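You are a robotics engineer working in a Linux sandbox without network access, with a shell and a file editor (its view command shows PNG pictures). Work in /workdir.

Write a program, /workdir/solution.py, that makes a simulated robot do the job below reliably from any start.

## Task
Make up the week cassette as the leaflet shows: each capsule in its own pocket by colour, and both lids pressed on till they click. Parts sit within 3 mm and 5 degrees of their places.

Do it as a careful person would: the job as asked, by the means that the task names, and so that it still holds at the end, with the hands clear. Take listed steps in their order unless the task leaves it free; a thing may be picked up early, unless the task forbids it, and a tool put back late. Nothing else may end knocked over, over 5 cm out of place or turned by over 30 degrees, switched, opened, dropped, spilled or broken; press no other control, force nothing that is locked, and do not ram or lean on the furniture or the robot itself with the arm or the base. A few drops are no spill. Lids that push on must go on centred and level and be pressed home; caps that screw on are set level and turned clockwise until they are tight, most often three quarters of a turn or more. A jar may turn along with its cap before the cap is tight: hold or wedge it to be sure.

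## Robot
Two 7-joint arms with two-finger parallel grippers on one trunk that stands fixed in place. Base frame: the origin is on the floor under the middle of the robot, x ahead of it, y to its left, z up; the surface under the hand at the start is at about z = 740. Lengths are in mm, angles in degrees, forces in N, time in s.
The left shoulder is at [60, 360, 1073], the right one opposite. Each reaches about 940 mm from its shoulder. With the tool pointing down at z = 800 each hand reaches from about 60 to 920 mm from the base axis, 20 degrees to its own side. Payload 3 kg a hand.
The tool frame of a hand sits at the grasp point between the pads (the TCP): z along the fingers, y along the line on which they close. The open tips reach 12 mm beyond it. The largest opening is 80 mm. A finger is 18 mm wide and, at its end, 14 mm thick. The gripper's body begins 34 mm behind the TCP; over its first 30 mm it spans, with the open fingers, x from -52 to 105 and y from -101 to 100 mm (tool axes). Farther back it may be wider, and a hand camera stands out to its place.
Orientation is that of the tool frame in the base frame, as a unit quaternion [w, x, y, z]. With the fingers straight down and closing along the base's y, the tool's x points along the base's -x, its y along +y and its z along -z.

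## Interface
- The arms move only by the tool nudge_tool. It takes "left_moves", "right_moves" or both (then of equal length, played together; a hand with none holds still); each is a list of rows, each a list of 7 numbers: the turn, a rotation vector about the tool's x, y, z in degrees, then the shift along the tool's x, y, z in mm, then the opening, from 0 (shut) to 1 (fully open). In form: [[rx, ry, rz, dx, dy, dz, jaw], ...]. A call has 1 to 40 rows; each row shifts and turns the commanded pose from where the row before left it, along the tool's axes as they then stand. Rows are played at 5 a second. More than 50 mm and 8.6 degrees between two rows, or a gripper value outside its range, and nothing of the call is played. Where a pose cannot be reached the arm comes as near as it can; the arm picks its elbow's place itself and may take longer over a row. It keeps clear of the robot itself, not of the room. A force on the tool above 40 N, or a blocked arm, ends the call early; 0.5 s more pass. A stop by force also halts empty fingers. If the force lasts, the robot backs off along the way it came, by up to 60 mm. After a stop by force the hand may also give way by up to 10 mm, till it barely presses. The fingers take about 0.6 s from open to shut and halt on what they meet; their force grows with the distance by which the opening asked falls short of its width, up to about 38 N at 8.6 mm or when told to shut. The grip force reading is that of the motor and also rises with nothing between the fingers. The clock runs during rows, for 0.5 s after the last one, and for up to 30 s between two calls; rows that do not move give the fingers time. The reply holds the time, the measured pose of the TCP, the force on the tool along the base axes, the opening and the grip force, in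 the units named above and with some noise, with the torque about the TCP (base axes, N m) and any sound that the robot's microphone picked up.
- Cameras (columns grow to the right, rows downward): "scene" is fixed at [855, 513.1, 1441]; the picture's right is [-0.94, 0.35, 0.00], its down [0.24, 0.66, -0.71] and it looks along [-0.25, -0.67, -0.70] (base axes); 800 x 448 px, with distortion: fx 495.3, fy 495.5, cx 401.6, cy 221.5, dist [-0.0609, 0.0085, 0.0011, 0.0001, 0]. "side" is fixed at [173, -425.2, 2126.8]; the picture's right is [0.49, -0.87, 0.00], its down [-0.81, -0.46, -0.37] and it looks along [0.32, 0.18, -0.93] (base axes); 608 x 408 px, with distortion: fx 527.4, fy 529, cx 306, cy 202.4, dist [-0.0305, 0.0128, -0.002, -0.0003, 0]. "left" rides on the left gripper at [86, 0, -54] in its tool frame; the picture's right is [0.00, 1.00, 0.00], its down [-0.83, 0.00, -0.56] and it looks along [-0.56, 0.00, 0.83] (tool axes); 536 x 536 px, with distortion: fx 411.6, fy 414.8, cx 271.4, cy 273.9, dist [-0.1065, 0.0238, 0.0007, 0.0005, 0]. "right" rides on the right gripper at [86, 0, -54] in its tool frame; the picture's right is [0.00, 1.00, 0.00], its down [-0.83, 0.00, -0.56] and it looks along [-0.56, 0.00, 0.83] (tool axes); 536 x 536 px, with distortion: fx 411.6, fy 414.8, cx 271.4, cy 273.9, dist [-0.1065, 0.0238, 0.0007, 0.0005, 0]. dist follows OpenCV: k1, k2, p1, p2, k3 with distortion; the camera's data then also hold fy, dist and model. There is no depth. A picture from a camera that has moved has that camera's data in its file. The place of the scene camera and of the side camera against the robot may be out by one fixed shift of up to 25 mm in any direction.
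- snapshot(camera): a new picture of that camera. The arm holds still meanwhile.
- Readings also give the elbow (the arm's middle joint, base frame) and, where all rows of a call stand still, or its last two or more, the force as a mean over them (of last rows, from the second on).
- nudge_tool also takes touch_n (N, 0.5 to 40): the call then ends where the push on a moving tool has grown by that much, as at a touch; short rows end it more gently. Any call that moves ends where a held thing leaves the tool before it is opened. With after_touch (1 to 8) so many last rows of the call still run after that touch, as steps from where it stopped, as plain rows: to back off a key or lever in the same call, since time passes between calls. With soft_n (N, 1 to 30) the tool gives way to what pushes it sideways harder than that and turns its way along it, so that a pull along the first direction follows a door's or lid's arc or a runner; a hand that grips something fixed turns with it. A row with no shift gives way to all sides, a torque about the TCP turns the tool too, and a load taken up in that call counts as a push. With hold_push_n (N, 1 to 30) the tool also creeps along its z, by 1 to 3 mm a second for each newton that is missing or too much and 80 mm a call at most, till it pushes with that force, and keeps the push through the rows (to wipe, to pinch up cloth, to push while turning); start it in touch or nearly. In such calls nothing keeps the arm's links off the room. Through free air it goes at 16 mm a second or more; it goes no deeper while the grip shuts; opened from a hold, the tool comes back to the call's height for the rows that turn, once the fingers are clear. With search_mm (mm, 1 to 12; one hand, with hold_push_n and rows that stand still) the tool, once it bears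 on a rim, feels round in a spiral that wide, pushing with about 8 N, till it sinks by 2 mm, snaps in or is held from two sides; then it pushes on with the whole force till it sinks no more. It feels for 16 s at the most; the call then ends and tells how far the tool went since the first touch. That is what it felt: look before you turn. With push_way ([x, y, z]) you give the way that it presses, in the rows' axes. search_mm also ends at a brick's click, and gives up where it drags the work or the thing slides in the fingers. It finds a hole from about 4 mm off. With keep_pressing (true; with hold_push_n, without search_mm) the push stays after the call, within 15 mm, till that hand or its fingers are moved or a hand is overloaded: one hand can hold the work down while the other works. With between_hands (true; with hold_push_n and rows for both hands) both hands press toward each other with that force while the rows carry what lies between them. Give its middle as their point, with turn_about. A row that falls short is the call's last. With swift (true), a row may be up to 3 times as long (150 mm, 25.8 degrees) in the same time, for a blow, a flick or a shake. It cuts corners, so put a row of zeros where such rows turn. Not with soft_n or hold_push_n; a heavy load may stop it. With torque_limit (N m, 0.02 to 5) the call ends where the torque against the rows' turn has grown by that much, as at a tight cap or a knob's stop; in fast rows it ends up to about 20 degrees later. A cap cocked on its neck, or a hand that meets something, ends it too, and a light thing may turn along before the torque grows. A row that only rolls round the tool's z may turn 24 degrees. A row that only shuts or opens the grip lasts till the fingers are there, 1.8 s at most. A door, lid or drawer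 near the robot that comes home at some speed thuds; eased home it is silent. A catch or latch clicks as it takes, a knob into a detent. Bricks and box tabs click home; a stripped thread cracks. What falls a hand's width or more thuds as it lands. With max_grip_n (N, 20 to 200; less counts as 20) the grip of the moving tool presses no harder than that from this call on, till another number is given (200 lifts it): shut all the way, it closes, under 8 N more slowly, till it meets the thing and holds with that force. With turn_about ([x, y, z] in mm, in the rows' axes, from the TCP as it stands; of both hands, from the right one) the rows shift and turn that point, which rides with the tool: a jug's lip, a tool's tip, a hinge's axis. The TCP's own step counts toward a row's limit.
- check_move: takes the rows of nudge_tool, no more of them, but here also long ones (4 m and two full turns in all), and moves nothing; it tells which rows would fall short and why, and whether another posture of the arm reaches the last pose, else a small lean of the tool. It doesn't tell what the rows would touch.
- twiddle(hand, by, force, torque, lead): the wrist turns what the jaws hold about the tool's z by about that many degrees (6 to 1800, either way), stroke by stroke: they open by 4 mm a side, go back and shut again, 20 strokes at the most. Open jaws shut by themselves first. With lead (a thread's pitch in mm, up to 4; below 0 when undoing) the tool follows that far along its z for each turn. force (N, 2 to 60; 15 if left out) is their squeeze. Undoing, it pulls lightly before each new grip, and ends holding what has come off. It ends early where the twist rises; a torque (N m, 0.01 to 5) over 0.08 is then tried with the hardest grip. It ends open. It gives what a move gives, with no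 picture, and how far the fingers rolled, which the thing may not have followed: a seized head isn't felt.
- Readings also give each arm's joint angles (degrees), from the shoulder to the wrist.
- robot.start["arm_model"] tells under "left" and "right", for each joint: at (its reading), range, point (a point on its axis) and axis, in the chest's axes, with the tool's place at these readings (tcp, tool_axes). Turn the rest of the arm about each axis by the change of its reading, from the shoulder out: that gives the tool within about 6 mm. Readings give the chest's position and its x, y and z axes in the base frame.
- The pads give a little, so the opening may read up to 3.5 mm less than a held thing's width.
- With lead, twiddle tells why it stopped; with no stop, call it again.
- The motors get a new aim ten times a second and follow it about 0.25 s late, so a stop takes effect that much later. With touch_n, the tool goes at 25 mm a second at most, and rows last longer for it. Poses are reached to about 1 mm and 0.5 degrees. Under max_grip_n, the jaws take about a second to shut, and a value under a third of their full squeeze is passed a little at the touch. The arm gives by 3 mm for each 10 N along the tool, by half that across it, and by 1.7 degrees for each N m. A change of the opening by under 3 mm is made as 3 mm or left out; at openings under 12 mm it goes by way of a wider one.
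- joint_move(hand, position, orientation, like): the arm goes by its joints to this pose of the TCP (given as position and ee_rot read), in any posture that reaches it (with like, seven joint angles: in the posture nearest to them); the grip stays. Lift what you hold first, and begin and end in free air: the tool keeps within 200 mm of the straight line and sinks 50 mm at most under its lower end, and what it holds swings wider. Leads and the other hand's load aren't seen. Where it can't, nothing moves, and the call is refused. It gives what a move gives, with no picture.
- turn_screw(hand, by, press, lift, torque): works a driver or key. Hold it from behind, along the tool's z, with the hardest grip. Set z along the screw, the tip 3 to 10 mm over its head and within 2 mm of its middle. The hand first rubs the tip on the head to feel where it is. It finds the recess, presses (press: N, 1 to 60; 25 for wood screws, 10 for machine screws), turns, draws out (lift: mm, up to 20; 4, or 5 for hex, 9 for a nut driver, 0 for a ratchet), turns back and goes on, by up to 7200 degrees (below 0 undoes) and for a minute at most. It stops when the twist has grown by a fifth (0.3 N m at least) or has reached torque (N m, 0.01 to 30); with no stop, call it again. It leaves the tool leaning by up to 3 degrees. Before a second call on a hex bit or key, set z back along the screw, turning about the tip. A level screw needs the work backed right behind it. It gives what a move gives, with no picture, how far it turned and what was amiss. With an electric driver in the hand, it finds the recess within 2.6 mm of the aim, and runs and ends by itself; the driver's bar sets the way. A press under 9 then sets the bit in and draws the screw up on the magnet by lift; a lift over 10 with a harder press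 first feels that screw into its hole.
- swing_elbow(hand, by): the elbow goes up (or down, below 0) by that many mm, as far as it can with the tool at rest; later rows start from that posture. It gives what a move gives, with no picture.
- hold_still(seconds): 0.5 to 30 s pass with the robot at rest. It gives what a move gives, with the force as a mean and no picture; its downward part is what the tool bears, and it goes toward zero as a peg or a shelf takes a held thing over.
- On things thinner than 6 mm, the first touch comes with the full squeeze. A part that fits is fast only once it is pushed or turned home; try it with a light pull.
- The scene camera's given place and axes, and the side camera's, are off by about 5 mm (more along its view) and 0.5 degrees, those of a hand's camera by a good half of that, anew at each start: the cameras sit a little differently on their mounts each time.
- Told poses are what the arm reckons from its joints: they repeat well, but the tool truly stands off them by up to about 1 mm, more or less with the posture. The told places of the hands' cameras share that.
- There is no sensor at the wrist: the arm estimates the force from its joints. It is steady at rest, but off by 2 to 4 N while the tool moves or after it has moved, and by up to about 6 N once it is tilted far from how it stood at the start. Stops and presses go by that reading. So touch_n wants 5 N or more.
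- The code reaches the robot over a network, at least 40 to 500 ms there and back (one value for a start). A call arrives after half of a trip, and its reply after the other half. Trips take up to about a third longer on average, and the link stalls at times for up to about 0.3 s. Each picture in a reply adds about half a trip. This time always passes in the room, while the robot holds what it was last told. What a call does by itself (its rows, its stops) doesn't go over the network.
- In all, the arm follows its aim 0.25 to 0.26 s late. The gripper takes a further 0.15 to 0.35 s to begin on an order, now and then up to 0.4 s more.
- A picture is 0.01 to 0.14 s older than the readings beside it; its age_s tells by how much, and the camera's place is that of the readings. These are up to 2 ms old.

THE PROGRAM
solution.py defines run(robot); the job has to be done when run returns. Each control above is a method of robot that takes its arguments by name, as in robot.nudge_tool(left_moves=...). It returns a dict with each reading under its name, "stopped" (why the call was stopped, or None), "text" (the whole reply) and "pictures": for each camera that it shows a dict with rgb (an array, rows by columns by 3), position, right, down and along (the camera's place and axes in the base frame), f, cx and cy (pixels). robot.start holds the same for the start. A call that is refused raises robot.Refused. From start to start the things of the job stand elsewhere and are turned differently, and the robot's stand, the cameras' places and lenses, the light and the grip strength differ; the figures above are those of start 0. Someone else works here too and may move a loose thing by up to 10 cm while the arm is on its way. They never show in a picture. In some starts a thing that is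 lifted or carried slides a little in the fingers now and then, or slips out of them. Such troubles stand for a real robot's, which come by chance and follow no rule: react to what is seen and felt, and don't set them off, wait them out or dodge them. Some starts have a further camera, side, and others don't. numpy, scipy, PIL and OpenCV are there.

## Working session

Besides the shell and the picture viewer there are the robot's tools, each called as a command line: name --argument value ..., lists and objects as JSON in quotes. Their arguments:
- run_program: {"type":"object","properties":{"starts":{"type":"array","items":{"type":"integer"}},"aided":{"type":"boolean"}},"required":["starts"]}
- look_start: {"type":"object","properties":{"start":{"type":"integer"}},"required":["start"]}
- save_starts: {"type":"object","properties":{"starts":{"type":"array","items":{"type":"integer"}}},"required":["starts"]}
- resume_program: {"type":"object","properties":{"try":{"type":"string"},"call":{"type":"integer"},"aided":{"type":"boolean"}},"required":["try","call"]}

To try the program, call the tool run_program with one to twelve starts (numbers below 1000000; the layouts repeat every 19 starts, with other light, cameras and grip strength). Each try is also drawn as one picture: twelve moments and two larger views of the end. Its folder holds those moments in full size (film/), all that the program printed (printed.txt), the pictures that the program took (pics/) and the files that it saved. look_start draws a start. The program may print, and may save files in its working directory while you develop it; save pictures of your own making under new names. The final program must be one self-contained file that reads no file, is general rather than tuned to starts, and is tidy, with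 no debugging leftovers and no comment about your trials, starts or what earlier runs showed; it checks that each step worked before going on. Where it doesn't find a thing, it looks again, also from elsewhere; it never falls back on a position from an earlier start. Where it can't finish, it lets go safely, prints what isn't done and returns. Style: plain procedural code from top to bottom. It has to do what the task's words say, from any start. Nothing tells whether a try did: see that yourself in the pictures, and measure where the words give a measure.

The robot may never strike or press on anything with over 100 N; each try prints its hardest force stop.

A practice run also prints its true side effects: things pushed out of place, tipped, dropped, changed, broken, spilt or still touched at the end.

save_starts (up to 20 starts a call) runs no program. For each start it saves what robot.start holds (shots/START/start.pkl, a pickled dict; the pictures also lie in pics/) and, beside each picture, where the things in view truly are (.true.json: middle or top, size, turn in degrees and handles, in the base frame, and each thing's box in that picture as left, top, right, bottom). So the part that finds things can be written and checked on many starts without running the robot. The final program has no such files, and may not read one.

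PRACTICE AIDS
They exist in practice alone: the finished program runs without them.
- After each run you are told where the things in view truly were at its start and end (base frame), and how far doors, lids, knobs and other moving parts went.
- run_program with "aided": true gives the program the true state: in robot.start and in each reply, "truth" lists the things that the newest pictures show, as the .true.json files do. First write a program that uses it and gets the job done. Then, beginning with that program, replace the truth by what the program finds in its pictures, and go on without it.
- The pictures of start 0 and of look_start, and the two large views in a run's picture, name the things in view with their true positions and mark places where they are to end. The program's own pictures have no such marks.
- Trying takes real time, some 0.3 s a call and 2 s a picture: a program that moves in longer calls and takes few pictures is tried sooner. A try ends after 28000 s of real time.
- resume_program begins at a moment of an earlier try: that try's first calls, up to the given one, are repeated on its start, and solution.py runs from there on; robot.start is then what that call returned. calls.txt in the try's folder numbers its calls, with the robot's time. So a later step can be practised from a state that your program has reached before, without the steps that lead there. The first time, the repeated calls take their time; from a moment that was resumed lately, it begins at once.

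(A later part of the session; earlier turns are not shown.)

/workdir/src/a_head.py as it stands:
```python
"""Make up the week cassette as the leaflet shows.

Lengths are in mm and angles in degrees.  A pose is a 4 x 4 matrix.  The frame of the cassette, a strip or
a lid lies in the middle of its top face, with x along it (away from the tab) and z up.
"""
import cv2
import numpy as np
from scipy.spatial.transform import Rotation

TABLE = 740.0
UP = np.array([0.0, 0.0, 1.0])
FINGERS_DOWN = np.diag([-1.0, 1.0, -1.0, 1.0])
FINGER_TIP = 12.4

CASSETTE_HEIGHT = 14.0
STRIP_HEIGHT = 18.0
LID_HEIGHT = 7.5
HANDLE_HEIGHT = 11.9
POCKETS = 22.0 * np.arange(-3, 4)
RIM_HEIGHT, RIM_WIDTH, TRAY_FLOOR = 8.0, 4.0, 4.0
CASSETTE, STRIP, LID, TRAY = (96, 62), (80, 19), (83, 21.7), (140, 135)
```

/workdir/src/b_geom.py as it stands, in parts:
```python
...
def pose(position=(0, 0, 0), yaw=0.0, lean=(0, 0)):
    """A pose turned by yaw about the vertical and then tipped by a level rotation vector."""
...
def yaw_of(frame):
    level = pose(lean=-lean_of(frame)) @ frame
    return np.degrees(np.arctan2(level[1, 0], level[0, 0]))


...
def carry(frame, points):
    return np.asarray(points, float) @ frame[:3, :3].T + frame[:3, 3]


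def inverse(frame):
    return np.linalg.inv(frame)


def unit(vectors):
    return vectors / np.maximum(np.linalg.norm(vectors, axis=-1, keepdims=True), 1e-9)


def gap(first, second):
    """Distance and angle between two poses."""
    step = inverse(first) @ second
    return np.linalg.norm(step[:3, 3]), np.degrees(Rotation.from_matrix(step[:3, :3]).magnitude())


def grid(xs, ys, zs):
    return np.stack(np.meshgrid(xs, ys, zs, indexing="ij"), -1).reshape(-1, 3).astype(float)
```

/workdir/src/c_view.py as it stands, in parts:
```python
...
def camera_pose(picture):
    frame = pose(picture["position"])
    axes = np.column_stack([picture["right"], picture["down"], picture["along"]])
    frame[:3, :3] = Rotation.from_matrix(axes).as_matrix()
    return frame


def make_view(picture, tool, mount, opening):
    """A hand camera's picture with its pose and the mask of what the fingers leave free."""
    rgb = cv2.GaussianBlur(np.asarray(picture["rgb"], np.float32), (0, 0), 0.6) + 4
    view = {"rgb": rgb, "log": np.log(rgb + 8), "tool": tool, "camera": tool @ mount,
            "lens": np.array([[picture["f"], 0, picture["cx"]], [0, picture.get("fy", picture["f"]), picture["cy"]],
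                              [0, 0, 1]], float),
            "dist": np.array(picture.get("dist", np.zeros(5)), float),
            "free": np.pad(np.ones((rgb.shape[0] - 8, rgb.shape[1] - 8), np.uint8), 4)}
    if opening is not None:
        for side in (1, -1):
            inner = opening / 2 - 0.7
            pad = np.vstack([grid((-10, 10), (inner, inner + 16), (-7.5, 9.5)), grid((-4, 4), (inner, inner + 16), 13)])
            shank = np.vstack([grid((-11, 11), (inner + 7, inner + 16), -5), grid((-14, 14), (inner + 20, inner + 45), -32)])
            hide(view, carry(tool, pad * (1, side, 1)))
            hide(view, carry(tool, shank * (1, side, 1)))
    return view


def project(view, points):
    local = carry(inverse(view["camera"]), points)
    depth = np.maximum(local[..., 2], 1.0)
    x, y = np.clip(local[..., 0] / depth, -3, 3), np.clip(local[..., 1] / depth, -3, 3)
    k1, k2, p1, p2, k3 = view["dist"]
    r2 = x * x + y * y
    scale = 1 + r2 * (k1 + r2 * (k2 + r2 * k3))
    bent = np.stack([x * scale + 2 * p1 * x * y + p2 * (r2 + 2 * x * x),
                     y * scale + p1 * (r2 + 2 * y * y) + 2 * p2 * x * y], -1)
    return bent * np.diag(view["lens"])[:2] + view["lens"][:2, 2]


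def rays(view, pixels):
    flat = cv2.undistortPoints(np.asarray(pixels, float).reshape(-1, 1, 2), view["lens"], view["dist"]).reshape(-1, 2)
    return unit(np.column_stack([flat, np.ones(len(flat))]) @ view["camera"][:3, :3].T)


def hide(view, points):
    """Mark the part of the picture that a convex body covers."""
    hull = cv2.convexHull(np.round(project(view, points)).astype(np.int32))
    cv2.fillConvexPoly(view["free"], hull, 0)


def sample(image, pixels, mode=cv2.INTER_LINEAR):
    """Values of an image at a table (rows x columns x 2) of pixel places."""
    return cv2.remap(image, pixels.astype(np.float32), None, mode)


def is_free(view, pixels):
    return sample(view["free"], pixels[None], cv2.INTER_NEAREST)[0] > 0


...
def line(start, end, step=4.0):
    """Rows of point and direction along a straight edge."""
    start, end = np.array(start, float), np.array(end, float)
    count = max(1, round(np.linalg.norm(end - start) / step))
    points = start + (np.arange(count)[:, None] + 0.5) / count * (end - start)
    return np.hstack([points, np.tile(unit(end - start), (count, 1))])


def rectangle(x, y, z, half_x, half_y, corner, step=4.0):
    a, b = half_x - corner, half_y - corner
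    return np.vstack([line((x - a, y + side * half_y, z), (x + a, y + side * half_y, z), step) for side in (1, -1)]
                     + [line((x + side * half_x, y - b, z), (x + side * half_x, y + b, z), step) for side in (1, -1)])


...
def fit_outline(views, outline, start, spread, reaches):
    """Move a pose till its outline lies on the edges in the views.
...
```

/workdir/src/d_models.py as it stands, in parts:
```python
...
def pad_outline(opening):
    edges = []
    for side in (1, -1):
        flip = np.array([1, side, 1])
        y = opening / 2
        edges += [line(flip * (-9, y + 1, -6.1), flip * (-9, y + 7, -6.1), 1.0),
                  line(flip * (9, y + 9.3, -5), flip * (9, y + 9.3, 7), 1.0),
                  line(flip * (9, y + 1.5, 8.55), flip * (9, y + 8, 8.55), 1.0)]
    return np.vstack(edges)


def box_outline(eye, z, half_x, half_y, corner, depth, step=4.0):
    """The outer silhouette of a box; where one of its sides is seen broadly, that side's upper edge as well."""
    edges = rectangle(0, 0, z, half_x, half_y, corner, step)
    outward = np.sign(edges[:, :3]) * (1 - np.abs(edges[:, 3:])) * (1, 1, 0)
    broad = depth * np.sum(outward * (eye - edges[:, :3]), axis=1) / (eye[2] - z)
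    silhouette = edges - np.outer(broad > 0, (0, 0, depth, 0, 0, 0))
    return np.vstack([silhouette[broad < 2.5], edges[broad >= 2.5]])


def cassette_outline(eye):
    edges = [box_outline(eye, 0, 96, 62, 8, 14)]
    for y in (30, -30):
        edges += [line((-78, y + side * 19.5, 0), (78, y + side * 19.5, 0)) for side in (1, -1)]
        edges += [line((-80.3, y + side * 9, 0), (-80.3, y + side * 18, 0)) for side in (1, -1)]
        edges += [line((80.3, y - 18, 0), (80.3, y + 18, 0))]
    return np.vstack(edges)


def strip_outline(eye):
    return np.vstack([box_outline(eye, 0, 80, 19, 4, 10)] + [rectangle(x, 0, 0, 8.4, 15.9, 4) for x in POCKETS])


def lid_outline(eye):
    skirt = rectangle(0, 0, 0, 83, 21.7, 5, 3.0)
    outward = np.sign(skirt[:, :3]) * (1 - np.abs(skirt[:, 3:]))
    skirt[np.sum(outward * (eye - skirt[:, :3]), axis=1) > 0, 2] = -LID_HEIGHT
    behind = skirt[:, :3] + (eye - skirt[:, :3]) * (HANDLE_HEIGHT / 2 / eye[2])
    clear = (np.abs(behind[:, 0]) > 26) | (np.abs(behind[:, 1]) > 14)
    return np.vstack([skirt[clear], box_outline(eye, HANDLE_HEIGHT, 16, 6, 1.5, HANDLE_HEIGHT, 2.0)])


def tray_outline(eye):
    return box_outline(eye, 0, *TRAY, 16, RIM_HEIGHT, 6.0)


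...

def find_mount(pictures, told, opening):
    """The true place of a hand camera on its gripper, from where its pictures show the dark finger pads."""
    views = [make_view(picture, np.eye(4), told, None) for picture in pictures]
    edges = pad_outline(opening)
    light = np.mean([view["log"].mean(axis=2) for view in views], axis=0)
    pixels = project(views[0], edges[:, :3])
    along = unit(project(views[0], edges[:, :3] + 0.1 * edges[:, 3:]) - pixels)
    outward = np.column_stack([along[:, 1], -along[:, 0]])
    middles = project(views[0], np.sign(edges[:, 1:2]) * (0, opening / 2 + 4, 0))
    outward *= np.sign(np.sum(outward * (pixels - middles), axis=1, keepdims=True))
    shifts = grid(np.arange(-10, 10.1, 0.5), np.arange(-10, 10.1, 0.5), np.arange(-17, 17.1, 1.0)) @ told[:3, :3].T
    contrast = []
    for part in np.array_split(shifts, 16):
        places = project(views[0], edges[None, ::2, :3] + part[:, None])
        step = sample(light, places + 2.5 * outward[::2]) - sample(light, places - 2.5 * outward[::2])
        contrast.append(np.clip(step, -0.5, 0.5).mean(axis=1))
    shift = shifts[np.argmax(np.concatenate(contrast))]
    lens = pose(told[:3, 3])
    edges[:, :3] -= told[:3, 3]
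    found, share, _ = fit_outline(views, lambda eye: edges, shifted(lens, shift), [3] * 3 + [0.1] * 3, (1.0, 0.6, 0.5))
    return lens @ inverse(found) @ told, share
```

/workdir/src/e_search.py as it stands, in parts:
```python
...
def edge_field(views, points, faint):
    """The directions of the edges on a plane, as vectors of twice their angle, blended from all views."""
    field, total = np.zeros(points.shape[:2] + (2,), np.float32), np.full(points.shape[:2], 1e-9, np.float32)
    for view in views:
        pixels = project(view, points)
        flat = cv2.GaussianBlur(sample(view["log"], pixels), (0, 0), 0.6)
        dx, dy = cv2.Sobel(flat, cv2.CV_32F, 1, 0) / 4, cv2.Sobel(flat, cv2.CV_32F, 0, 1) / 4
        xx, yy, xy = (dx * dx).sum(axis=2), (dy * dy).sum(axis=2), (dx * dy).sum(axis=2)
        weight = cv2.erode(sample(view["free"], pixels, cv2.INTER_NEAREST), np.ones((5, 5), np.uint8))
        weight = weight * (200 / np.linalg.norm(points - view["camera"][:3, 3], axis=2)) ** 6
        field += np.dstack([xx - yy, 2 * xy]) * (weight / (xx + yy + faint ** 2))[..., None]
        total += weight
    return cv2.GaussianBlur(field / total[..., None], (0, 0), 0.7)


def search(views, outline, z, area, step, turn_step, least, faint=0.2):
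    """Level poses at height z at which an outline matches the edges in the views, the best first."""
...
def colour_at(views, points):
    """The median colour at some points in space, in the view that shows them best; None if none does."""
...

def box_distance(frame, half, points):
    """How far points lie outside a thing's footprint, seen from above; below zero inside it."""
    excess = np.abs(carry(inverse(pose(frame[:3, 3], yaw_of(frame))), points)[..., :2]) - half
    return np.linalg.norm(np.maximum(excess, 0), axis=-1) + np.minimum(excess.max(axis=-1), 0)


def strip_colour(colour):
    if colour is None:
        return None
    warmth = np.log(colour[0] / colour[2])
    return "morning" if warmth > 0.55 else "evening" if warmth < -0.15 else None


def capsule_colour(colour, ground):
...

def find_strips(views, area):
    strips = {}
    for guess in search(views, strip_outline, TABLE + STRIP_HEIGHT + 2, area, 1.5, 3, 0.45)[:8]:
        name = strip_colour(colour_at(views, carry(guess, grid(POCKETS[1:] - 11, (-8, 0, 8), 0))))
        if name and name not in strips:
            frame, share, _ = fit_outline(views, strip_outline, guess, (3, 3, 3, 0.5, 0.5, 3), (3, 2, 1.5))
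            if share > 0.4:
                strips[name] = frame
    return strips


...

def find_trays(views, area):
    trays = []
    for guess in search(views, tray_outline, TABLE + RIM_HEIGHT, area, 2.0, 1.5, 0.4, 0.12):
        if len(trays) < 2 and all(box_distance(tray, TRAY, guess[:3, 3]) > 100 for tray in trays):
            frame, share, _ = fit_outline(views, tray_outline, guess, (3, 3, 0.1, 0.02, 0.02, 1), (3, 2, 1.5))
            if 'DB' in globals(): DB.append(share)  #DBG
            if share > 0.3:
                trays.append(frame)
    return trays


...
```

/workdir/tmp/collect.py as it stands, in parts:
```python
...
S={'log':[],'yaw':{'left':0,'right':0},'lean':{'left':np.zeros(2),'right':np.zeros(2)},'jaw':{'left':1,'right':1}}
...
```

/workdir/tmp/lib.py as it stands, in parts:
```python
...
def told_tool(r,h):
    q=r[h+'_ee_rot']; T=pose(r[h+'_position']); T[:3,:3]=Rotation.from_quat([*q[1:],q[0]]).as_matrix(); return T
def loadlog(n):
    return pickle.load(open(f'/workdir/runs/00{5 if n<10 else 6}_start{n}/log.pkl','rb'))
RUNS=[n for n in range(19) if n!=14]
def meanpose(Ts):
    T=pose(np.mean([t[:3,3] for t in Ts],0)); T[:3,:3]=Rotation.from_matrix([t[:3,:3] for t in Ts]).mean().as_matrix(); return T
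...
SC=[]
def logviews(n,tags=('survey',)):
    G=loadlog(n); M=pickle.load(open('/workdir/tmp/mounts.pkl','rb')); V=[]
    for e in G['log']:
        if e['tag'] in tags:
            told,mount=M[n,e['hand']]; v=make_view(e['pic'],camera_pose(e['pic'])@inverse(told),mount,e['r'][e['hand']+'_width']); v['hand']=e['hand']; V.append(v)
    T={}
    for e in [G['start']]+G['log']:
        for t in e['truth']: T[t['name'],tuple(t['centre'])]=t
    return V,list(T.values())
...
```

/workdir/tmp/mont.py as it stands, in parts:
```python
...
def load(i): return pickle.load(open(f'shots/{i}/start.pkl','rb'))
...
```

View /workdir/tmp/a.png

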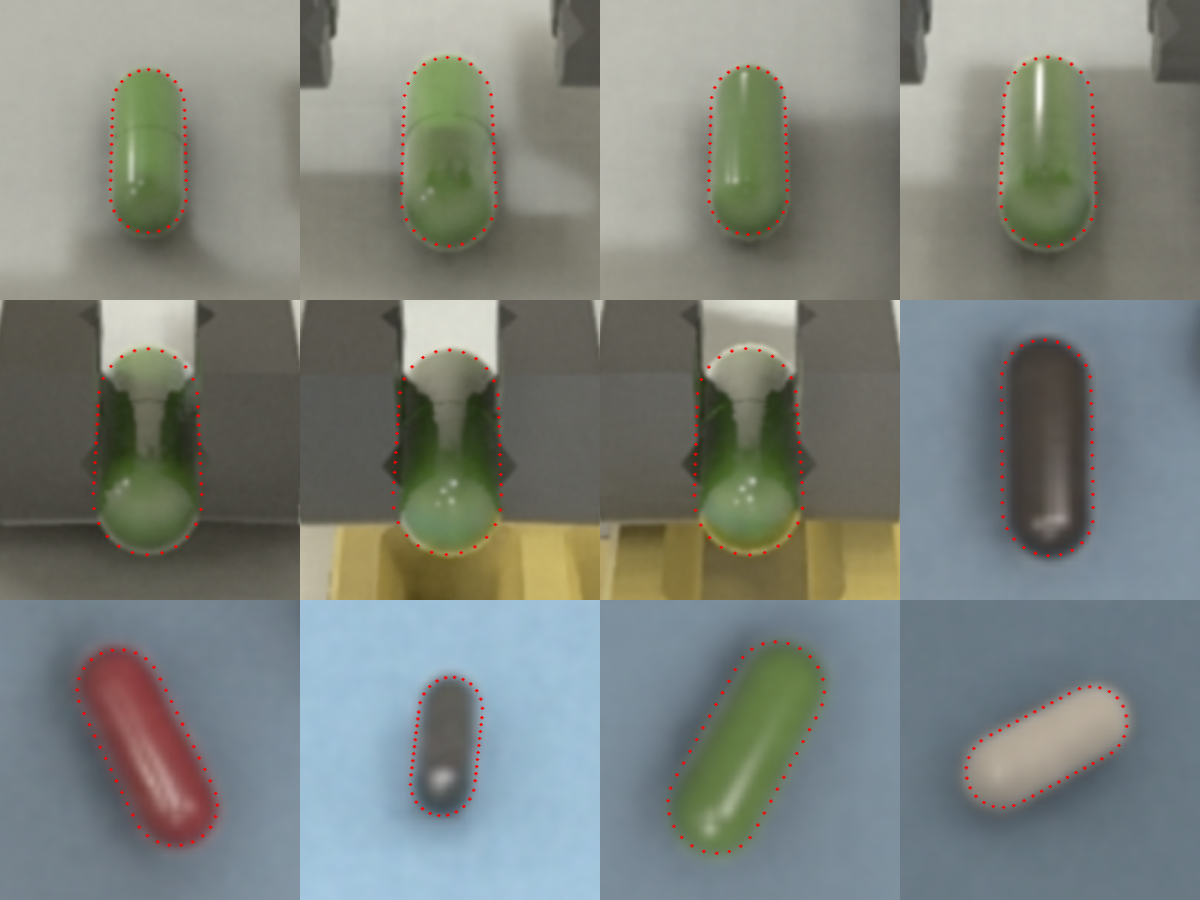

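```bash
cd /workdir; python3 - <<'E'
s=open('src/d_models.py').read()
a=s.index('def tray_outline'); b=s.index('def find_mount')
s=s[:a]+'''def mat_outline(eye):
    edges = rectangle(0, 0, 0, *MAT, 16, 5.0)
    edges[beside(eye, edges) > 0, 2] = -RIM_HEIGHT
    return edges


def capsule_outline(eye):
    ahead = unit(eye)
    side = unit(np.cross(ahead, (1, 0, 0)))
    endwise = np.cross(side, ahead)
    end = np.array([CAPSULE_CORE, 0, 0])
    edges = [line(sign * CAPSULE_RADIUS * side - end, sign * CAPSULE_RADIUS * side + end, 1.6) for sign in (1, -1)]
    angles = np.radians(np.linspace(-80, 80, 10))[:, None]
    for sign in (1, -1):
        points = sign * (end + CAPSULE_RADIUS * (np.cos(angles) * endwise + np.sin(angles) * side))
        edges.append(np.hstack([points, np.cos(angles) * side - np.sin(angles) * endwise]))
    return np.vstack(edges)


def drawing_outline(eye):
    """The filled strips as the leaflet draws them from above."""
    edges = [rectangle(0, y, 0, *STRIP, 4) for y in ROWS.values()]
    return np.vstack(edges + [rectangle(x, y, 0, CAPSULE_RADIUS, 12.5, 3) for x in POCKETS for y in ROWS.values()])


'''+s[b:]
s=s.replace('''def box_outline(''','''def beside(eye, edges):
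    """How far the eye stands outside each side of a rectangle."""
    outward = np.sign(edges[:, :3]) * (1 - np.abs(edges[:, 3:])) * (1, 1, 0)
    return np.sum(outward * (eye - edges[:, :3]), axis=1)


def box_outline(''')
s=s.replace('''    outward = np.sign(edges[:, :3]) * (1 - np.abs(edges[:, 3:])) * (1, 1, 0)
    broad = depth * np.sum(outward * (eye - edges[:, :3]), axis=1) / (eye[2] - z)
''','''    broad = depth * beside(eye, edges) / (eye[2] - z)
''')
s=s.replace('''    outward = np.sign(skirt[:, :3]) * (1 - np.abs(skirt[:, 3:]))
    skirt[np.sum(outward * (eye - skirt[:, :3]), axis=1) > 0, 2] = -LID_HEIGHT
''','''    skirt[beside(eye, skirt) > 0, 2] = -LID_HEIGHT
''')
s=s.replace("for y in (30, -30):\n        edges +=","for y in ROWS.values():\n        edges +=")
open('src/d_models.py','w').write(s)
s=open('src/a_head.py').read()
s=s.replace('TRAY_FLOOR','MAT_FLOOR').replace('TRAY','MAT')
s=s.rstrip()+'''
CAPSULE_RADIUS, CAPSULE_CORE = 4.7, 7.9
ROWS = {"morning": 30.0, "evening": -30.0}
DRAWING_SCALE = 0.718

'''
open('src/a_head.py','w').write(s)
s=open('src/e_search.py').read()
a=s.index('def find_trays')
s=s[:a]+'''def hue_only(views):
    """The views with their shading taken out."""
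    hues = [100 * view["rgb"] / view["rgb"].mean(axis=2, keepdims=True) for view in views]
    return [dict(view, rgb=hue, log=np.log(hue)) for view, hue in zip(views, hues)]


def find_mat(views, area):
    views = hue_only(views)
    for guess in search(views, mat_outline, TABLE + RIM_HEIGHT, area, 2.0, 1.5, 0.3, 0.1)[:1]:
        frame, share, _ = fit_outline(views, mat_outline, guess, (5, 5, 0.1, 0.02, 0.02, 2), (8, 4, 2))
        if 'DB' in globals(): DB.append((SC[0], share))  #DBG
        if share > 0.3:
            return frame
    return None


def judge_capsule(view, frame):
    """The colour of the capsule at this pose; None unless it stands out from the ground on every side."""
    rim = capsule_outline(carry(inverse(frame), view["camera"][:3, 3]))[:, :3]
    axis = np.clip(rim, -CAPSULE_CORE, CAPSULE_CORE) * (1, 0, 0)
    inner, outer = (project(view, carry(frame, axis + scale * (rim - axis))) for scale in (0.6, 1.5))
    if not is_free(view, outer).all():
        return None
    inside, outside = (sample(view["rgb"], pixels[None])[0] for pixels in (inner, outer))
    colour, ground = np.median(inside, axis=0), np.median(outside, axis=0)
    contrast = (np.log(outside / colour) @ unit(np.log(ground / colour))).reshape(4, -1)
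    sides, ends = np.median(contrast[:2], axis=1), np.median(contrast[2:, 2:-2], axis=1)
    if 'DB' in globals(): DB.append([frame, sides.min(), ends.min(), np.median(contrast), colour, ground])  #DBG
    if np.median(contrast) < 0.25 or sides.min() < 0.05 or ends.min() < 0.4 * np.median(contrast):
        return None
    return capsule_colour(colour, ground)


def find_capsules(view, area, z):
    """The capsules that one view shows near height z, each with its pose, its colour and that view."""
    capsules = []
    for guess in search([view], capsule_outline, z, area, 1.0, 15, 0.4)[:40]:
        if all(np.linalg.norm(guess[:2, 3] - other["pose"][:2, 3]) > 9 for other in capsules):
            frame, share, _ = fit_outline([view], capsule_outline, guess, (3, 3, 0.1, 0.01, 0.1, 15), (3, 2, 1.5))
            colour = judge_capsule(view, frame) if share > 0.5 else None
            if colour:
                capsules.append({"pose": frame, "colour": colour, "view": view})
    return capsules


def find_sheet(first, second):
    """The leaflet's plane, from two views: origin on the table, x to the reader's right, y up the sheet."""
    sift = cv2.SIFT_create(2500)
    found = [sift.detectAndCompute(np.clip(view["rgb"].mean(axis=2), 0, 255).astype(np.uint8), view["free"])
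             for view in (first, second)]
    if min(len(keys) for keys, _ in found) < 40:
        return None
    pairs = [a for a, b in cv2.BFMatcher().knnMatch(found[0][1], found[1][1], k=2) if a.distance < 0.8 * b.distance]
    if len(pairs) < 40:
        return None
    u = rays(first, [found[0][0][pair.queryIdx].pt for pair in pairs])
    v = rays(second, [found[1][0][pair.trainIdx].pt for pair in pairs])
    base, normal = second["camera"][:3, 3] - first["camera"][:3, 3], np.cross(u, v)
    depth = np.sum(np.cross(base, v) * normal, axis=1) / np.maximum(np.sum(normal * normal, axis=1), 1e-9)
    points = first["camera"][:3, 3] + depth[:, None] * u
    points = points[(np.abs(unit(normal) @ base) < 3) & (depth > 100) & (depth < 700) & (points[:, 2] > TABLE + 30)]
    if len(points) < 30:
        return None
    trios = points[np.random.default_rng(0).integers(len(points), size=(300, 3))]
    normals = np.cross(trios[:, 1] - trios[:, 0], trios[:, 2] - trios[:, 0])
    near = np.abs(np.einsum("tpi,ti->tp", points - trios[:, :1], normals)) < 2 * np.linalg.norm(normals, axis=1)[:, None]
    points = points[near[np.argmax(near.sum(axis=1))]]
    if len(points) < 30:
        return None
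    middle = points.mean(axis=0)
    facing = np.linalg.svd(points - middle, full_matrices=False)[2][2]
    facing *= np.sign(facing @ (first["camera"][:3, 3] - middle))
    right = unit(np.cross(UP, facing))
    upward = np.cross(facing, right)
    sheet = pose(middle - upward * (middle[2] - TABLE) / upward[2])
    sheet[:3, :3] = np.column_stack([right, upward, facing])
    return sheet


def read_drawing(views, sheet):
    """The capsule colours of both rows, counted from the tab, from the leaflet's picture from above."""
    flat = []
    for view in views:
        camera = inverse(sheet) @ view["camera"]
        camera[:3, 3] /= DRAWING_SCALE
        flat.append(dict(view, camera=camera))
    for guess in search(flat, drawing_outline, 0, (-480, 480, 0, 420), 1.5, 90, 0.25)[:1]:
        if 'DB' in globals(): DB.append((SC[:3], guess[:2, 3] * DRAWING_SCALE))  #DBG
        plan = {}
        for y in ROWS.values():
            ground = colour_at(flat, carry(guess, grid(POCKETS[1:] - 11, (y - 8, y, y + 8), 0)))
            colours = [colour_at(flat, carry(guess, grid((x - 1.5, x, x + 1.5), y + np.arange(-8, 9, 2), 0)))
                       for x in POCKETS]
            if 'DB' in globals(): DB.append((y, ground, colours))  #DBG
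            if ground is not None and all(colour is not None for colour in colours):
                plan[y, strip_colour(ground)] = [capsule_colour(colour, ground) for colour in colours]
        for turn in (1, -1):
            rows = {name: plan.get((turn * y, name), [None])[::turn] for name, y in ROWS.items()}
            if all(None not in row for row in rows.values()):
                return rows
    return None
'''
open('src/e_search.py','w').write(s)
E
cat > tmp/s8.py <<'E'
exec(open('/workdir/tmp/lib.py').read())
DB=[]; B=pickle.load(open('tmp/big.pkl','rb')); F=[]
for n in RUNS:
    V,T=logviews(n); DB.clear(); m=find_mat(V,(300,950,-750,450)); B[n]['M']=m; print(n,'%.1f,%.1f,%.1f'%(*m[:2,3],yaw_of(m)),np.array(DB[0]),end=' ')
    V,T=logviews(n,('leaflet',)); DB.clear(); s=find_sheet(*V); B[n]['sheet']=s; r=read_drawing(V,s)
    print(s[:3,3].round(),s[:3,2],np.array(DB[0][0]),DB[0][1].round(),r and [''.join(c[0].upper() if c!='black' else 'K' for c in v) for v in r.values()])
    for y,g,cs in DB[1:]:
        for c,t in zip(cs,'GRGRGWW' if y>0 else 'KWKRKGK'):
            if c is not None: F.append((t,[np.log(c[0]/c[1]),np.log(c[1]/c[2]),np.log(c.mean()/g.mean()),np.log(g[0]/g[2])]))
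for t in 'GRWK': print(t,np.percentile([f for a,f in F if a==t],[0,100],axis=0).T.tolist().__repr__()[:0],np.percentile([f for a,f in F if a==t],[0,100],axis=0).T.ravel())
pickle.dump(B,open('tmp/big.pkl','wb'))
E
python3 tmp/s8.py
```

```text
0 680.2,76.4,-0.6 [0.73 0.81] [ 842. -186.  740.] [-0.87  0.02  0.49] [0.65 0.56 0.56] [136.  71.] ['GRGRGWW', 'KWKRKGK']
1 671.2,196.6,2.7 [0.75 0.66] [ 834. -175.  740.] [-0.87 -0.    0.5 ] [0.66 0.57 0.57] [51. 71.] None
2 660.5,144.2,5.1 [0.73 0.78] [ 845. -172.  740.] [-0.87  0.01  0.5 ] [0.63 0.55 0.54] [67. 70.] None
3 668.4,93.3,0.3 [0.73 0.7 ] [ 830. -196.  740.] [-0.87 -0.02  0.5 ] [0.65 0.56 0.55] [145.  71.] None
4 677.0,180.7,-0.3 [0.74 0.68] [ 837. -158.  740.] [-0.86  0.01  0.51] [0.65 0.55 0.55] [41. 69.] None
5 716.3,225.8,-0.0 [0.74 0.63] [ 895. -116.  740.] [-0.87 -0.03  0.5 ] [0.59 0.52 0.5 ] [10. 73.] ['GRGRGWW', 'KWKRKGK']
6 715.0,74.5,0.0 [0.74 0.56] [ 883. -193.  740.] [-0.87  0.01  0.5 ] [0.56 0.51 0.49] [135.  73.] ['GRGRGWW', 'KWKRKGK']
7 668.9,195.9,4.0 [0.74 0.66] [ 840. -174.  740.] [-0.86 -0.01  0.5 ] [0.59 0.53 0.52] [41. 70.] ['GRGRGWW', 'KWKRKGK']
8 664.0,124.1,-0.1 [0.73 0.72] [ 840. -184.  740.] [-0.87  0.03  0.5 ] [0.62 0.55 0.53] [92. 70.] ['GRGRGWW', 'KWKRKGK']
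9 665.6,73.6,-0.1 [0.73 0.61] [ 831. -187.  740.] [-0.87 -0.05  0.5 ] [0.61 0.55 0.54] [138.  71.] None
10 672.8,152.5,178.9 [0.73 0.78] [ 836. -186.  740.] [-0.86  0.01  0.51] [0.6  0.53 0.53] [71. 69.] ['GRGRGWW', 'KWKRKGK']
11 719.9,64.8,0.6 [0.69 0.69] [ 890. -204.  740.] [-0.86 -0.03  0.51] [0.63 0.54 0.54] [118.  68.] None
12 664.4,24.8,0.1 [0.7 0.7] [ 844. -215.  740.] [-0.86 -0.02  0.5 ] [0.63 0.54 0.54] [183.  70.] ['GRGRGWW', 'KWKRKGK']
13 664.6,124.5,-0.2 [0.73 0.83] [ 823. -180.  740.] [-0.86  0.02  0.5 ] [0.63 0.55 0.55] [80. 70.] ['GRGRGWW', 'KWKRKGK']
15 728.8,194.8,179.1 [0.73 0.73] [ 893. -168.  740.] [-0.86  0.01  0.51] [0.6  0.52 0.51] [106.  68.] None
16 674.7,169.0,177.9 [0.73 0.8 ] [ 834. -162.  740.] [-0.87 -0.    0.5 ] [0.6  0.52 0.52] [23. 70.] ['GRGRGWW', 'KWKRKGK']
17 710.0,141.8,177.5 [0.71 0.65] [ 890. -170.  740.] [-0.87  0.01  0.5 ] [0.63 0.56 0.55] [88. 70.] ['GRGRGWW', 'KWKRKGK']
18 713.2,74.2,-0.1 [0.71 0.65] [ 881. -191.  740.] [-0.87  0.03  0.5 ] [0.61 0.54 0.53] [138.  72.] None
G  [-0.25 -0.14  0.48  0.65 -0.57 -0.25 -0.24  0.75]
R  [ 0.52  0.69 -0.04  0.1  -0.69 -0.3  -0.24  0.75]
W  [ 0.    0.1   0.09  0.22  0.09  0.32 -0.24  0.75]
K  [ 0.    0.11  0.04  0.2  -0.9  -0.64 -0.24 -0.04]
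```

```bash
cd /workdir
cat > src/a_head.py <<'E'
"""Make up the week cassette as the leaflet shows: strips, morning capsules, evening capsules, lids.

Lengths are in mm, angles in degrees, and a pose is a 4 x 4 matrix.  The frame of the cassette, the mat, a strip
or a lid lies in the middle of its top, with z up and x along it, away from the tab.  The frame of a capsule lies
in its middle, with x along it.  The frame of a hand lies at the grasp point, with z up the fingers, y along the
line on which they close and the camera on the side of -x.
"""
import cv2
import numpy as np
from scipy.spatial.transform import Rotation

TABLE = 740.0
WORK_AREA = (300, 950, -760, 480)
UP = np.array([0.0, 0.0, 1.0])

CASSETTE, STRIP, LID, MAT, SHEET = (96, 62), (80, 19), (83, 21.7), (140, 135), (210, 148.5)  # half sizes
CASSETTE_HEIGHT, STRIP_HEIGHT, LID_HEIGHT, HANDLE_HEIGHT = 14.0, 18.0, 7.5, 11.9
RIM_HEIGHT, RIM_WIDTH, MAT_FLOOR = 8.0, 4.0, 4.0
CAPSULE_RADIUS, CAPSULE_CORE = 4.7, 7.9
STRIP_SEAT, LID_SEAT, CAPSULE_SEAT = 10.0, 2.0, -6.0  # height of each over the top of what takes it
ROWS = {"morning": 30.0, "evening": -30.0}
POCKETS = 22.0 * np.arange(-3, 4)
DRAWING_SCALE, DRAWING_PLACE = 0.718, 126.0  # the picture from above, right of the sheet's middle

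TOOL_AXES = np.diag([-1.0, 1.0, -1.0, 1.0])
SIDES = {"left": 1, "right": -1}
FINGER_TIP, FINGER_WIDTH, FINGER_THICKNESS = 12.4, 18.0, 14.0
HAND_HULL = np.array([(x, side * y, 34.0) for x, y in ((32, 101), (-32, 101), (-105, 35), (52, 30)) for side in (1, -1)]
                     + [(x, y, -12.0) for x in (9, -9) for y in (30, -30)])
GRIP_FORCE = 20

E
python3 - <<'E'
s=open('src/c_view.py').read()
a=s.index('def make_view'); b=s.index('def project')
s=s[:a]+'''def make_view(picture, hand, mount):
    """A hand camera's picture with its pose and a mask of the parts that may be used."""
    rgb = cv2.GaussianBlur(np.asarray(picture["rgb"], np.float32), (0, 0), 0.6) + 4
    lens = [[picture["f"], 0, picture["cx"]], [0, picture.get("fy", picture["f"]), picture["cy"]], [0, 0, 1]]
    return {"rgb": rgb, "hand": hand, "camera": hand @ mount, "lens": np.array(lens, float),
            "dist": np.array(picture.get("dist", np.zeros(5)), float),
            "free": np.pad(np.ones((rgb.shape[0] - 6, rgb.shape[1] - 6), np.uint8), 3)}


'''+s[b:]
a=s.index('def hide'); b=s.index('def sample')
s=s[:a]+'''def hiding(view, *bodies):
    """The view without the parts that these convex bodies cover."""
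    free = view["free"].copy()
    for corners in bodies:
        cv2.fillConvexPoly(free, cv2.convexHull(np.round(project(view, corners)).astype(np.int32)), 0)
    return dict(view, free=free)


def hiding_fingers(view, opening):
    y = opening / 2 - 0.7
    pad = np.vstack([grid((-10, 10), (y, y + 16), (7.5, -9.5)), grid((-4, 4), (y, y + 16), -13)])
    shank = np.vstack([grid((-11, 11), (y + 7, y + 16), 5), grid((-14, 14), (y + 20, y + 45), 32)])
    return hiding(view, *[carry(view["hand"], part * (1, side, 1)) for part in (pad, shank) for side in (1, -1)])


def from_hand(view):
    """The view in the frame of the hand that took it."""
    return dict(view, hand=np.eye(4), camera=inverse(view["hand"]) @ view["camera"])


'''+s[b:]
open('src/c_view.py','w').write(s)

s=open('src/d_models.py').read()
s=s.replace('''line(flip * (-9, y + 1, -6.1), flip * (-9, y + 7, -6.1), 1.0),
                  line(flip * (9, y + 9.3, -5), flip * (9, y + 9.3, 7), 1.0),
                  line(flip * (9, y + 1.5, 8.55), flip * (9, y + 8, 8.55), 1.0)]''','''line(flip * (9, y + 1, 6.1), flip * (9, y + 7, 6.1), 1.0),
                  line(flip * (-9, y + 9.3, 5), flip * (-9, y + 9.3, -7), 1.0),
                  line(flip * (-9, y + 1.5, -8.55), flip * (-9, y + 8, -8.55), 1.0)]''')
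s=s.replace('make_view(picture, np.eye(4), told, None)','make_view(picture, np.eye(4), told)')
s=s.replace('view["log"].mean(axis=2) for','np.log(view["rgb"].mean(axis=2) + 8) for')
a=s.index('def cassette_outline'); b=s.index('def strip_outline')
s=s[:a]+'''def seat_of(name):
    """A strip's pose in the frame of the cassette."""
    return pose((0, ROWS[name], STRIP_SEAT))


def cassette_outline(eye, seated=()):
    edges, strips = [box_outline(eye, 0, *CASSETTE, 8, CASSETTE_HEIGHT)], []
    for name, y in ROWS.items():
        if name in seated:
            seat = seat_of(name)[:3, 3]
            strips.append(strip_outline(eye - seat) + (*seat, 0, 0, 0))
        else:
            edges += [line((-78, y + side * 19.5, 0), (78, y + side * 19.5, 0)) for side in (1, -1)]
            edges += [line((-80.3, y + side * 9, 0), (-80.3, y + side * 18, 0)) for side in (1, -1)]
            edges += [line((80.3, y - 18, 0), (80.3, y + 18, 0))]
    edges = np.vstack(edges)
    for name in seated:
        sight = edges[:, :3] + (eye - edges[:, :3]) * (STRIP_SEAT - edges[:, 2:3]) / (eye[2] - edges[:, 2:3])
        edges = edges[box_distance(seat_of(name), STRIP, sight) > 2]
    return np.vstack([edges] + strips)


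'''+s[b:]
s=s.replace("box_outline(eye, 0, 80, 19, 4, 10)","box_outline(eye, 0, *STRIP, 4, STRIP_SEAT)").replace("rectangle(0, 0, 0, 83, 21.7, 5, 3.0)","rectangle(0, 0, 0, *LID, 5, 3.0)")
open('src/d_models.py','w').write(s)

s=open('src/e_search.py').read()
a=s.index('def box_distance'); b=s.index('def strip_colour'); bd=s[a:b]; s=s[:a]+s[b:]
open('src/b_geom.py','a').write('\n'+bd.rstrip()+'\n\n')
s=s.replace('sample(view["log"], pixels), (0, 0), 0.6)','np.log(sample(view["rgb"], pixels) + 8), (0, 0), 0.6)')
s=s.replace('''    hues = [100 * view["rgb"] / view["rgb"].mean(axis=2, keepdims=True) for view in views]
    return [dict(view, rgb=hue, log=np.log(hue)) for view, hue in zip(views, hues)]''','''    return [dict(view, rgb=100 * view["rgb"] / view["rgb"].mean(axis=2, keepdims=True)) for view in views]''')
a=s.index('def strip_colour'); b=s.index('def find_strips')
s=s[:a]+'''def strip_colour(views, frame):
    """Whose colour a strip or a bay at this pose has: the morning's yellow or the evening's blue."""
    colour = colour_at(views, carry(frame, grid(POCKETS[1:] - 11, (-8, 0, 8), 0)))
    if colour is None:
        return None
    return "morning" if np.log(colour[0] / colour[2]) > 0.3 else "evening"


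def capsule_colour(colour, ground):
    red, green, blue = np.log(colour)
    if red - green > 0.33:
        return "red"
    if 2 * green - red - blue > 0.38:
        return "green" if green > red else None
    if abs(red - blue) > 0.5:
        return None
    return "black" if np.log(colour.mean() / ground.mean()) < -0.25 else "white"


def has_tab(view, strip):
    """Whether the end of a strip that lies toward -x in this frame has the tab; None where it is not seen."""
    top = colour_at([view], carry(strip, grid((-78, -77), np.arange(-12, 13, 3), 0)))
    tab, *flanks = [colour_at([view], carry(strip, grid((-86, -85, -84), y + np.arange(-2, 3), -13))) for y in (0, 13, -13)]
    if any(colour is None for colour in (top, tab, *flanks)):
        return None
    warmth = [np.log(colour[0] / colour[2]) for colour in (top, tab, np.mean(flanks, axis=0))]
    if 'LOG' in globals(): LOG('tab', np.array(warmth))  #DBG
    return abs(warmth[1] - warmth[0]) < abs(warmth[1] - warmth[2]) or (warmth[1] - warmth[2]) / (warmth[0] - warmth[2]) > 0.4


def find_cassette(views, area, seated):
    def outline(eye):
        return cassette_outline(eye, seated)

    for guess in search(views, cassette_outline, TABLE + CASSETTE_HEIGHT, area, 1.5, 3, 0.2)[:4]:
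        bays = [strip_colour(views, guess @ pose((0, y, 0))) for y in ROWS.values()]
        if set(bays) == set(ROWS):
            guess = guess if bays[0] == "morning" else guess @ pose(yaw=180)
            frame, share, _ = fit_outline(views, outline, guess, (5, 5, 1, 0.1, 0.1, 3), (5, 3, 2, 1.5))
            if share > 0.4:
                return frame
    return None


'''+s[b:]
s=s.replace("name = strip_colour(colour_at(views, carry(guess, grid(POCKETS[1:] - 11, (-8, 0, 8), 0))))","name = strip_colour(views, guess)")
a=s.index('def read_drawing')
s=s[:a]+'''def read_drawing(views, sheet):
    """The middle of the sheet's foot, and the colours of both rows from the tab on, as its picture from above shows."""
    flat = []
    for view in views:
        camera = inverse(sheet) @ view["camera"]
        camera[:3, 3] /= DRAWING_SCALE
        flat.append(dict(view, camera=camera))
    for guess in search(flat, drawing_outline, 0, (-480, 480, 0, 420), 1.5, 180, 0.5)[:1]:
        plan = {}
        for name, y in ROWS.items():
            row = guess @ pose((0, y, 0))
            ground = colour_at(flat, carry(row, grid(POCKETS[1:] - 11, (-8, 0, 8), 0)))
            colours = [colour_at(flat, carry(row, grid(x + np.arange(-1, 2), np.arange(-8, 9, 2), 0))) for x in POCKETS]
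            if strip_colour(flat, row) != name or any(colour is None for colour in colours):
                return None
            plan[name] = [capsule_colour(colour, ground) for colour in colours]
        if all(None not in row for row in plan.values()):
            return sheet @ pose((guess[0, 3] * DRAWING_SCALE - DRAWING_PLACE, 0, 0)), plan
    return None
'''
open('src/e_search.py','w').write(s)
s=open('tmp/lib.py').read()
s=s.replace("as_matrix(); return T\ndef loadlog","as_matrix(); return T@TOOL_AXES\ndef loadlog")
s=s.replace("v=make_view(e['pic'],camera_pose(e['pic'])@inverse(told),mount,e['r'][e['hand']+'_width']); v['hand']=e['hand']; V.append(v)","V.append(hiding_fingers(make_view(e['pic'],camera_pose(e['pic'])@inverse(told),mount),e['r'][e['hand']+'_width']))")
open('tmp/lib.py','w').write(s)
E
cat > tmp/s9.py <<'E'
exec(open('/workdir/tmp/lib.py').read())
old=pickle.load(open('tmp/mounts.pkl','rb')); out={}; D=[]
for n in RUNS:
    G=loadlog(n)['log']
    for h in ('left','right'):
        L=[e for e in G if e['hand']==h]; told=meanpose([inverse(told_tool(e['r'],h))@camera_pose(e['pic']) for e in L]); S=[e for e in L if e['tag']=='survey']
        t0=time.time(); mount,share=find_mount([e['pic'] for e in S],told,S[0]['r'][h+'_width']); out[n,h]=(told,mount)
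        D.append([*(mount-TOOL_AXES@old[n,h][1])[:3,3],share,time.time()-t0])
print(np.percentile(D,[0,50,100],axis=0)); pickle.dump(out,open('tmp/mounts.pkl','wb'))
B=pickle.load(open('tmp/big.pkl','rb'))
for n in RUNS:
    V,T=logviews(n,('leaflet',)); s,r=read_drawing(V,find_sheet(*V)); B[n]['sheet']=s
    V,T=logviews(n); C=find_cassette(V,WORK_AREA,()); S=find_strips(V,WORK_AREA)
    print(n,s[:2,3].round(),[''.join(c[0].upper() if c!='black' else 'K' for c in v) for v in r.values()],np.array(gap(C,B[n]['C'])),np.array([gap(S[k],B[n]['S'][k])[0] for k in ROWS]))
pickle.dump(B,open('tmp/big.pkl','wb'))
E
python3 tmp/s9.py
```

```text
[[ 0.04 -0.02 -0.11  0.98  0.09]
 [ 0.11 -0.   -0.06  1.    0.11]
 [ 0.19  0.01 -0.02  1.    0.13]]
0 [ 841. -195.] ['GRGRGWW', 'KWKRKGK'] [0.43 0.06] [0.11 0.15]
1 [ 834. -100.] ['GRGRGWW', 'KWKRKGK'] [0.06 0.02] [0.03 0.02]
2 [ 846. -112.] ['GRGRGWW', 'KWKRKGK'] [0.09 0.04] [0.39 0.23]
3 [ 831. -215.] ['GRGRGWW', 'KWKRKGK'] [0.06 0.02] [0.08 0.12]
4 [838. -73.] ['GRGRGWW', 'KWKRKGK'] [0.11 0.04] [0.07 0.13]
5 [891.   0.] ['GRGRGWW', 'KWKRKGK'] [0.17 0.08] [0.14 0.34]
6 [ 884. -201.] ['GRGRGWW', 'KWKRKGK'] [0.13 0.07] [0.23 0.45]
7 [840. -88.] ['GRGRGWW', 'KWKRKGK'] [0.23 0.1 ] [0.45 0.59]
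8 [ 841. -149.] ['GRGRGWW', 'KWKRKGK'] [0.05 0.04] [0.13 0.25]
9 [ 831. -199.] ['GRGRGWW', 'KWKRKGK'] [0.29 0.18] [0.1  0.43]
10 [ 837. -132.] ['GRGRGWW', 'KWKRKGK'] [0.14 0.07] [0.21 0.65]
11 [ 890. -197.] ['GRGRGWW', 'KWKRKGK'] [0.36 0.07] [0.1  0.19]
12 [ 845. -272.] ['GRGRGWW', 'KWKRKGK'] [0.12 0.02] [0.19 0.13]
13 [ 824. -134.] ['GRGRGWW', 'KWKRKGK'] [0.1  0.05] [0.08 0.15]
15 [ 893. -147.] ['GRGRGWW', 'KWKRKGK'] [0.69 0.09] [0.12 0.27]
16 [834. -58.] ['GRGRGWW', 'KWKRKGK'] [0.25 0.07] [0.97 0.06]
17 [ 891. -132.] ['GRGRGWW', 'KWKRKGK'] [0.07 0.03] [0.03 0.21]
18 [ 881. -203.] ['GRGRGWW', 'KWKRKGK'] [0.1  0.02] [0.07 0.23]
```

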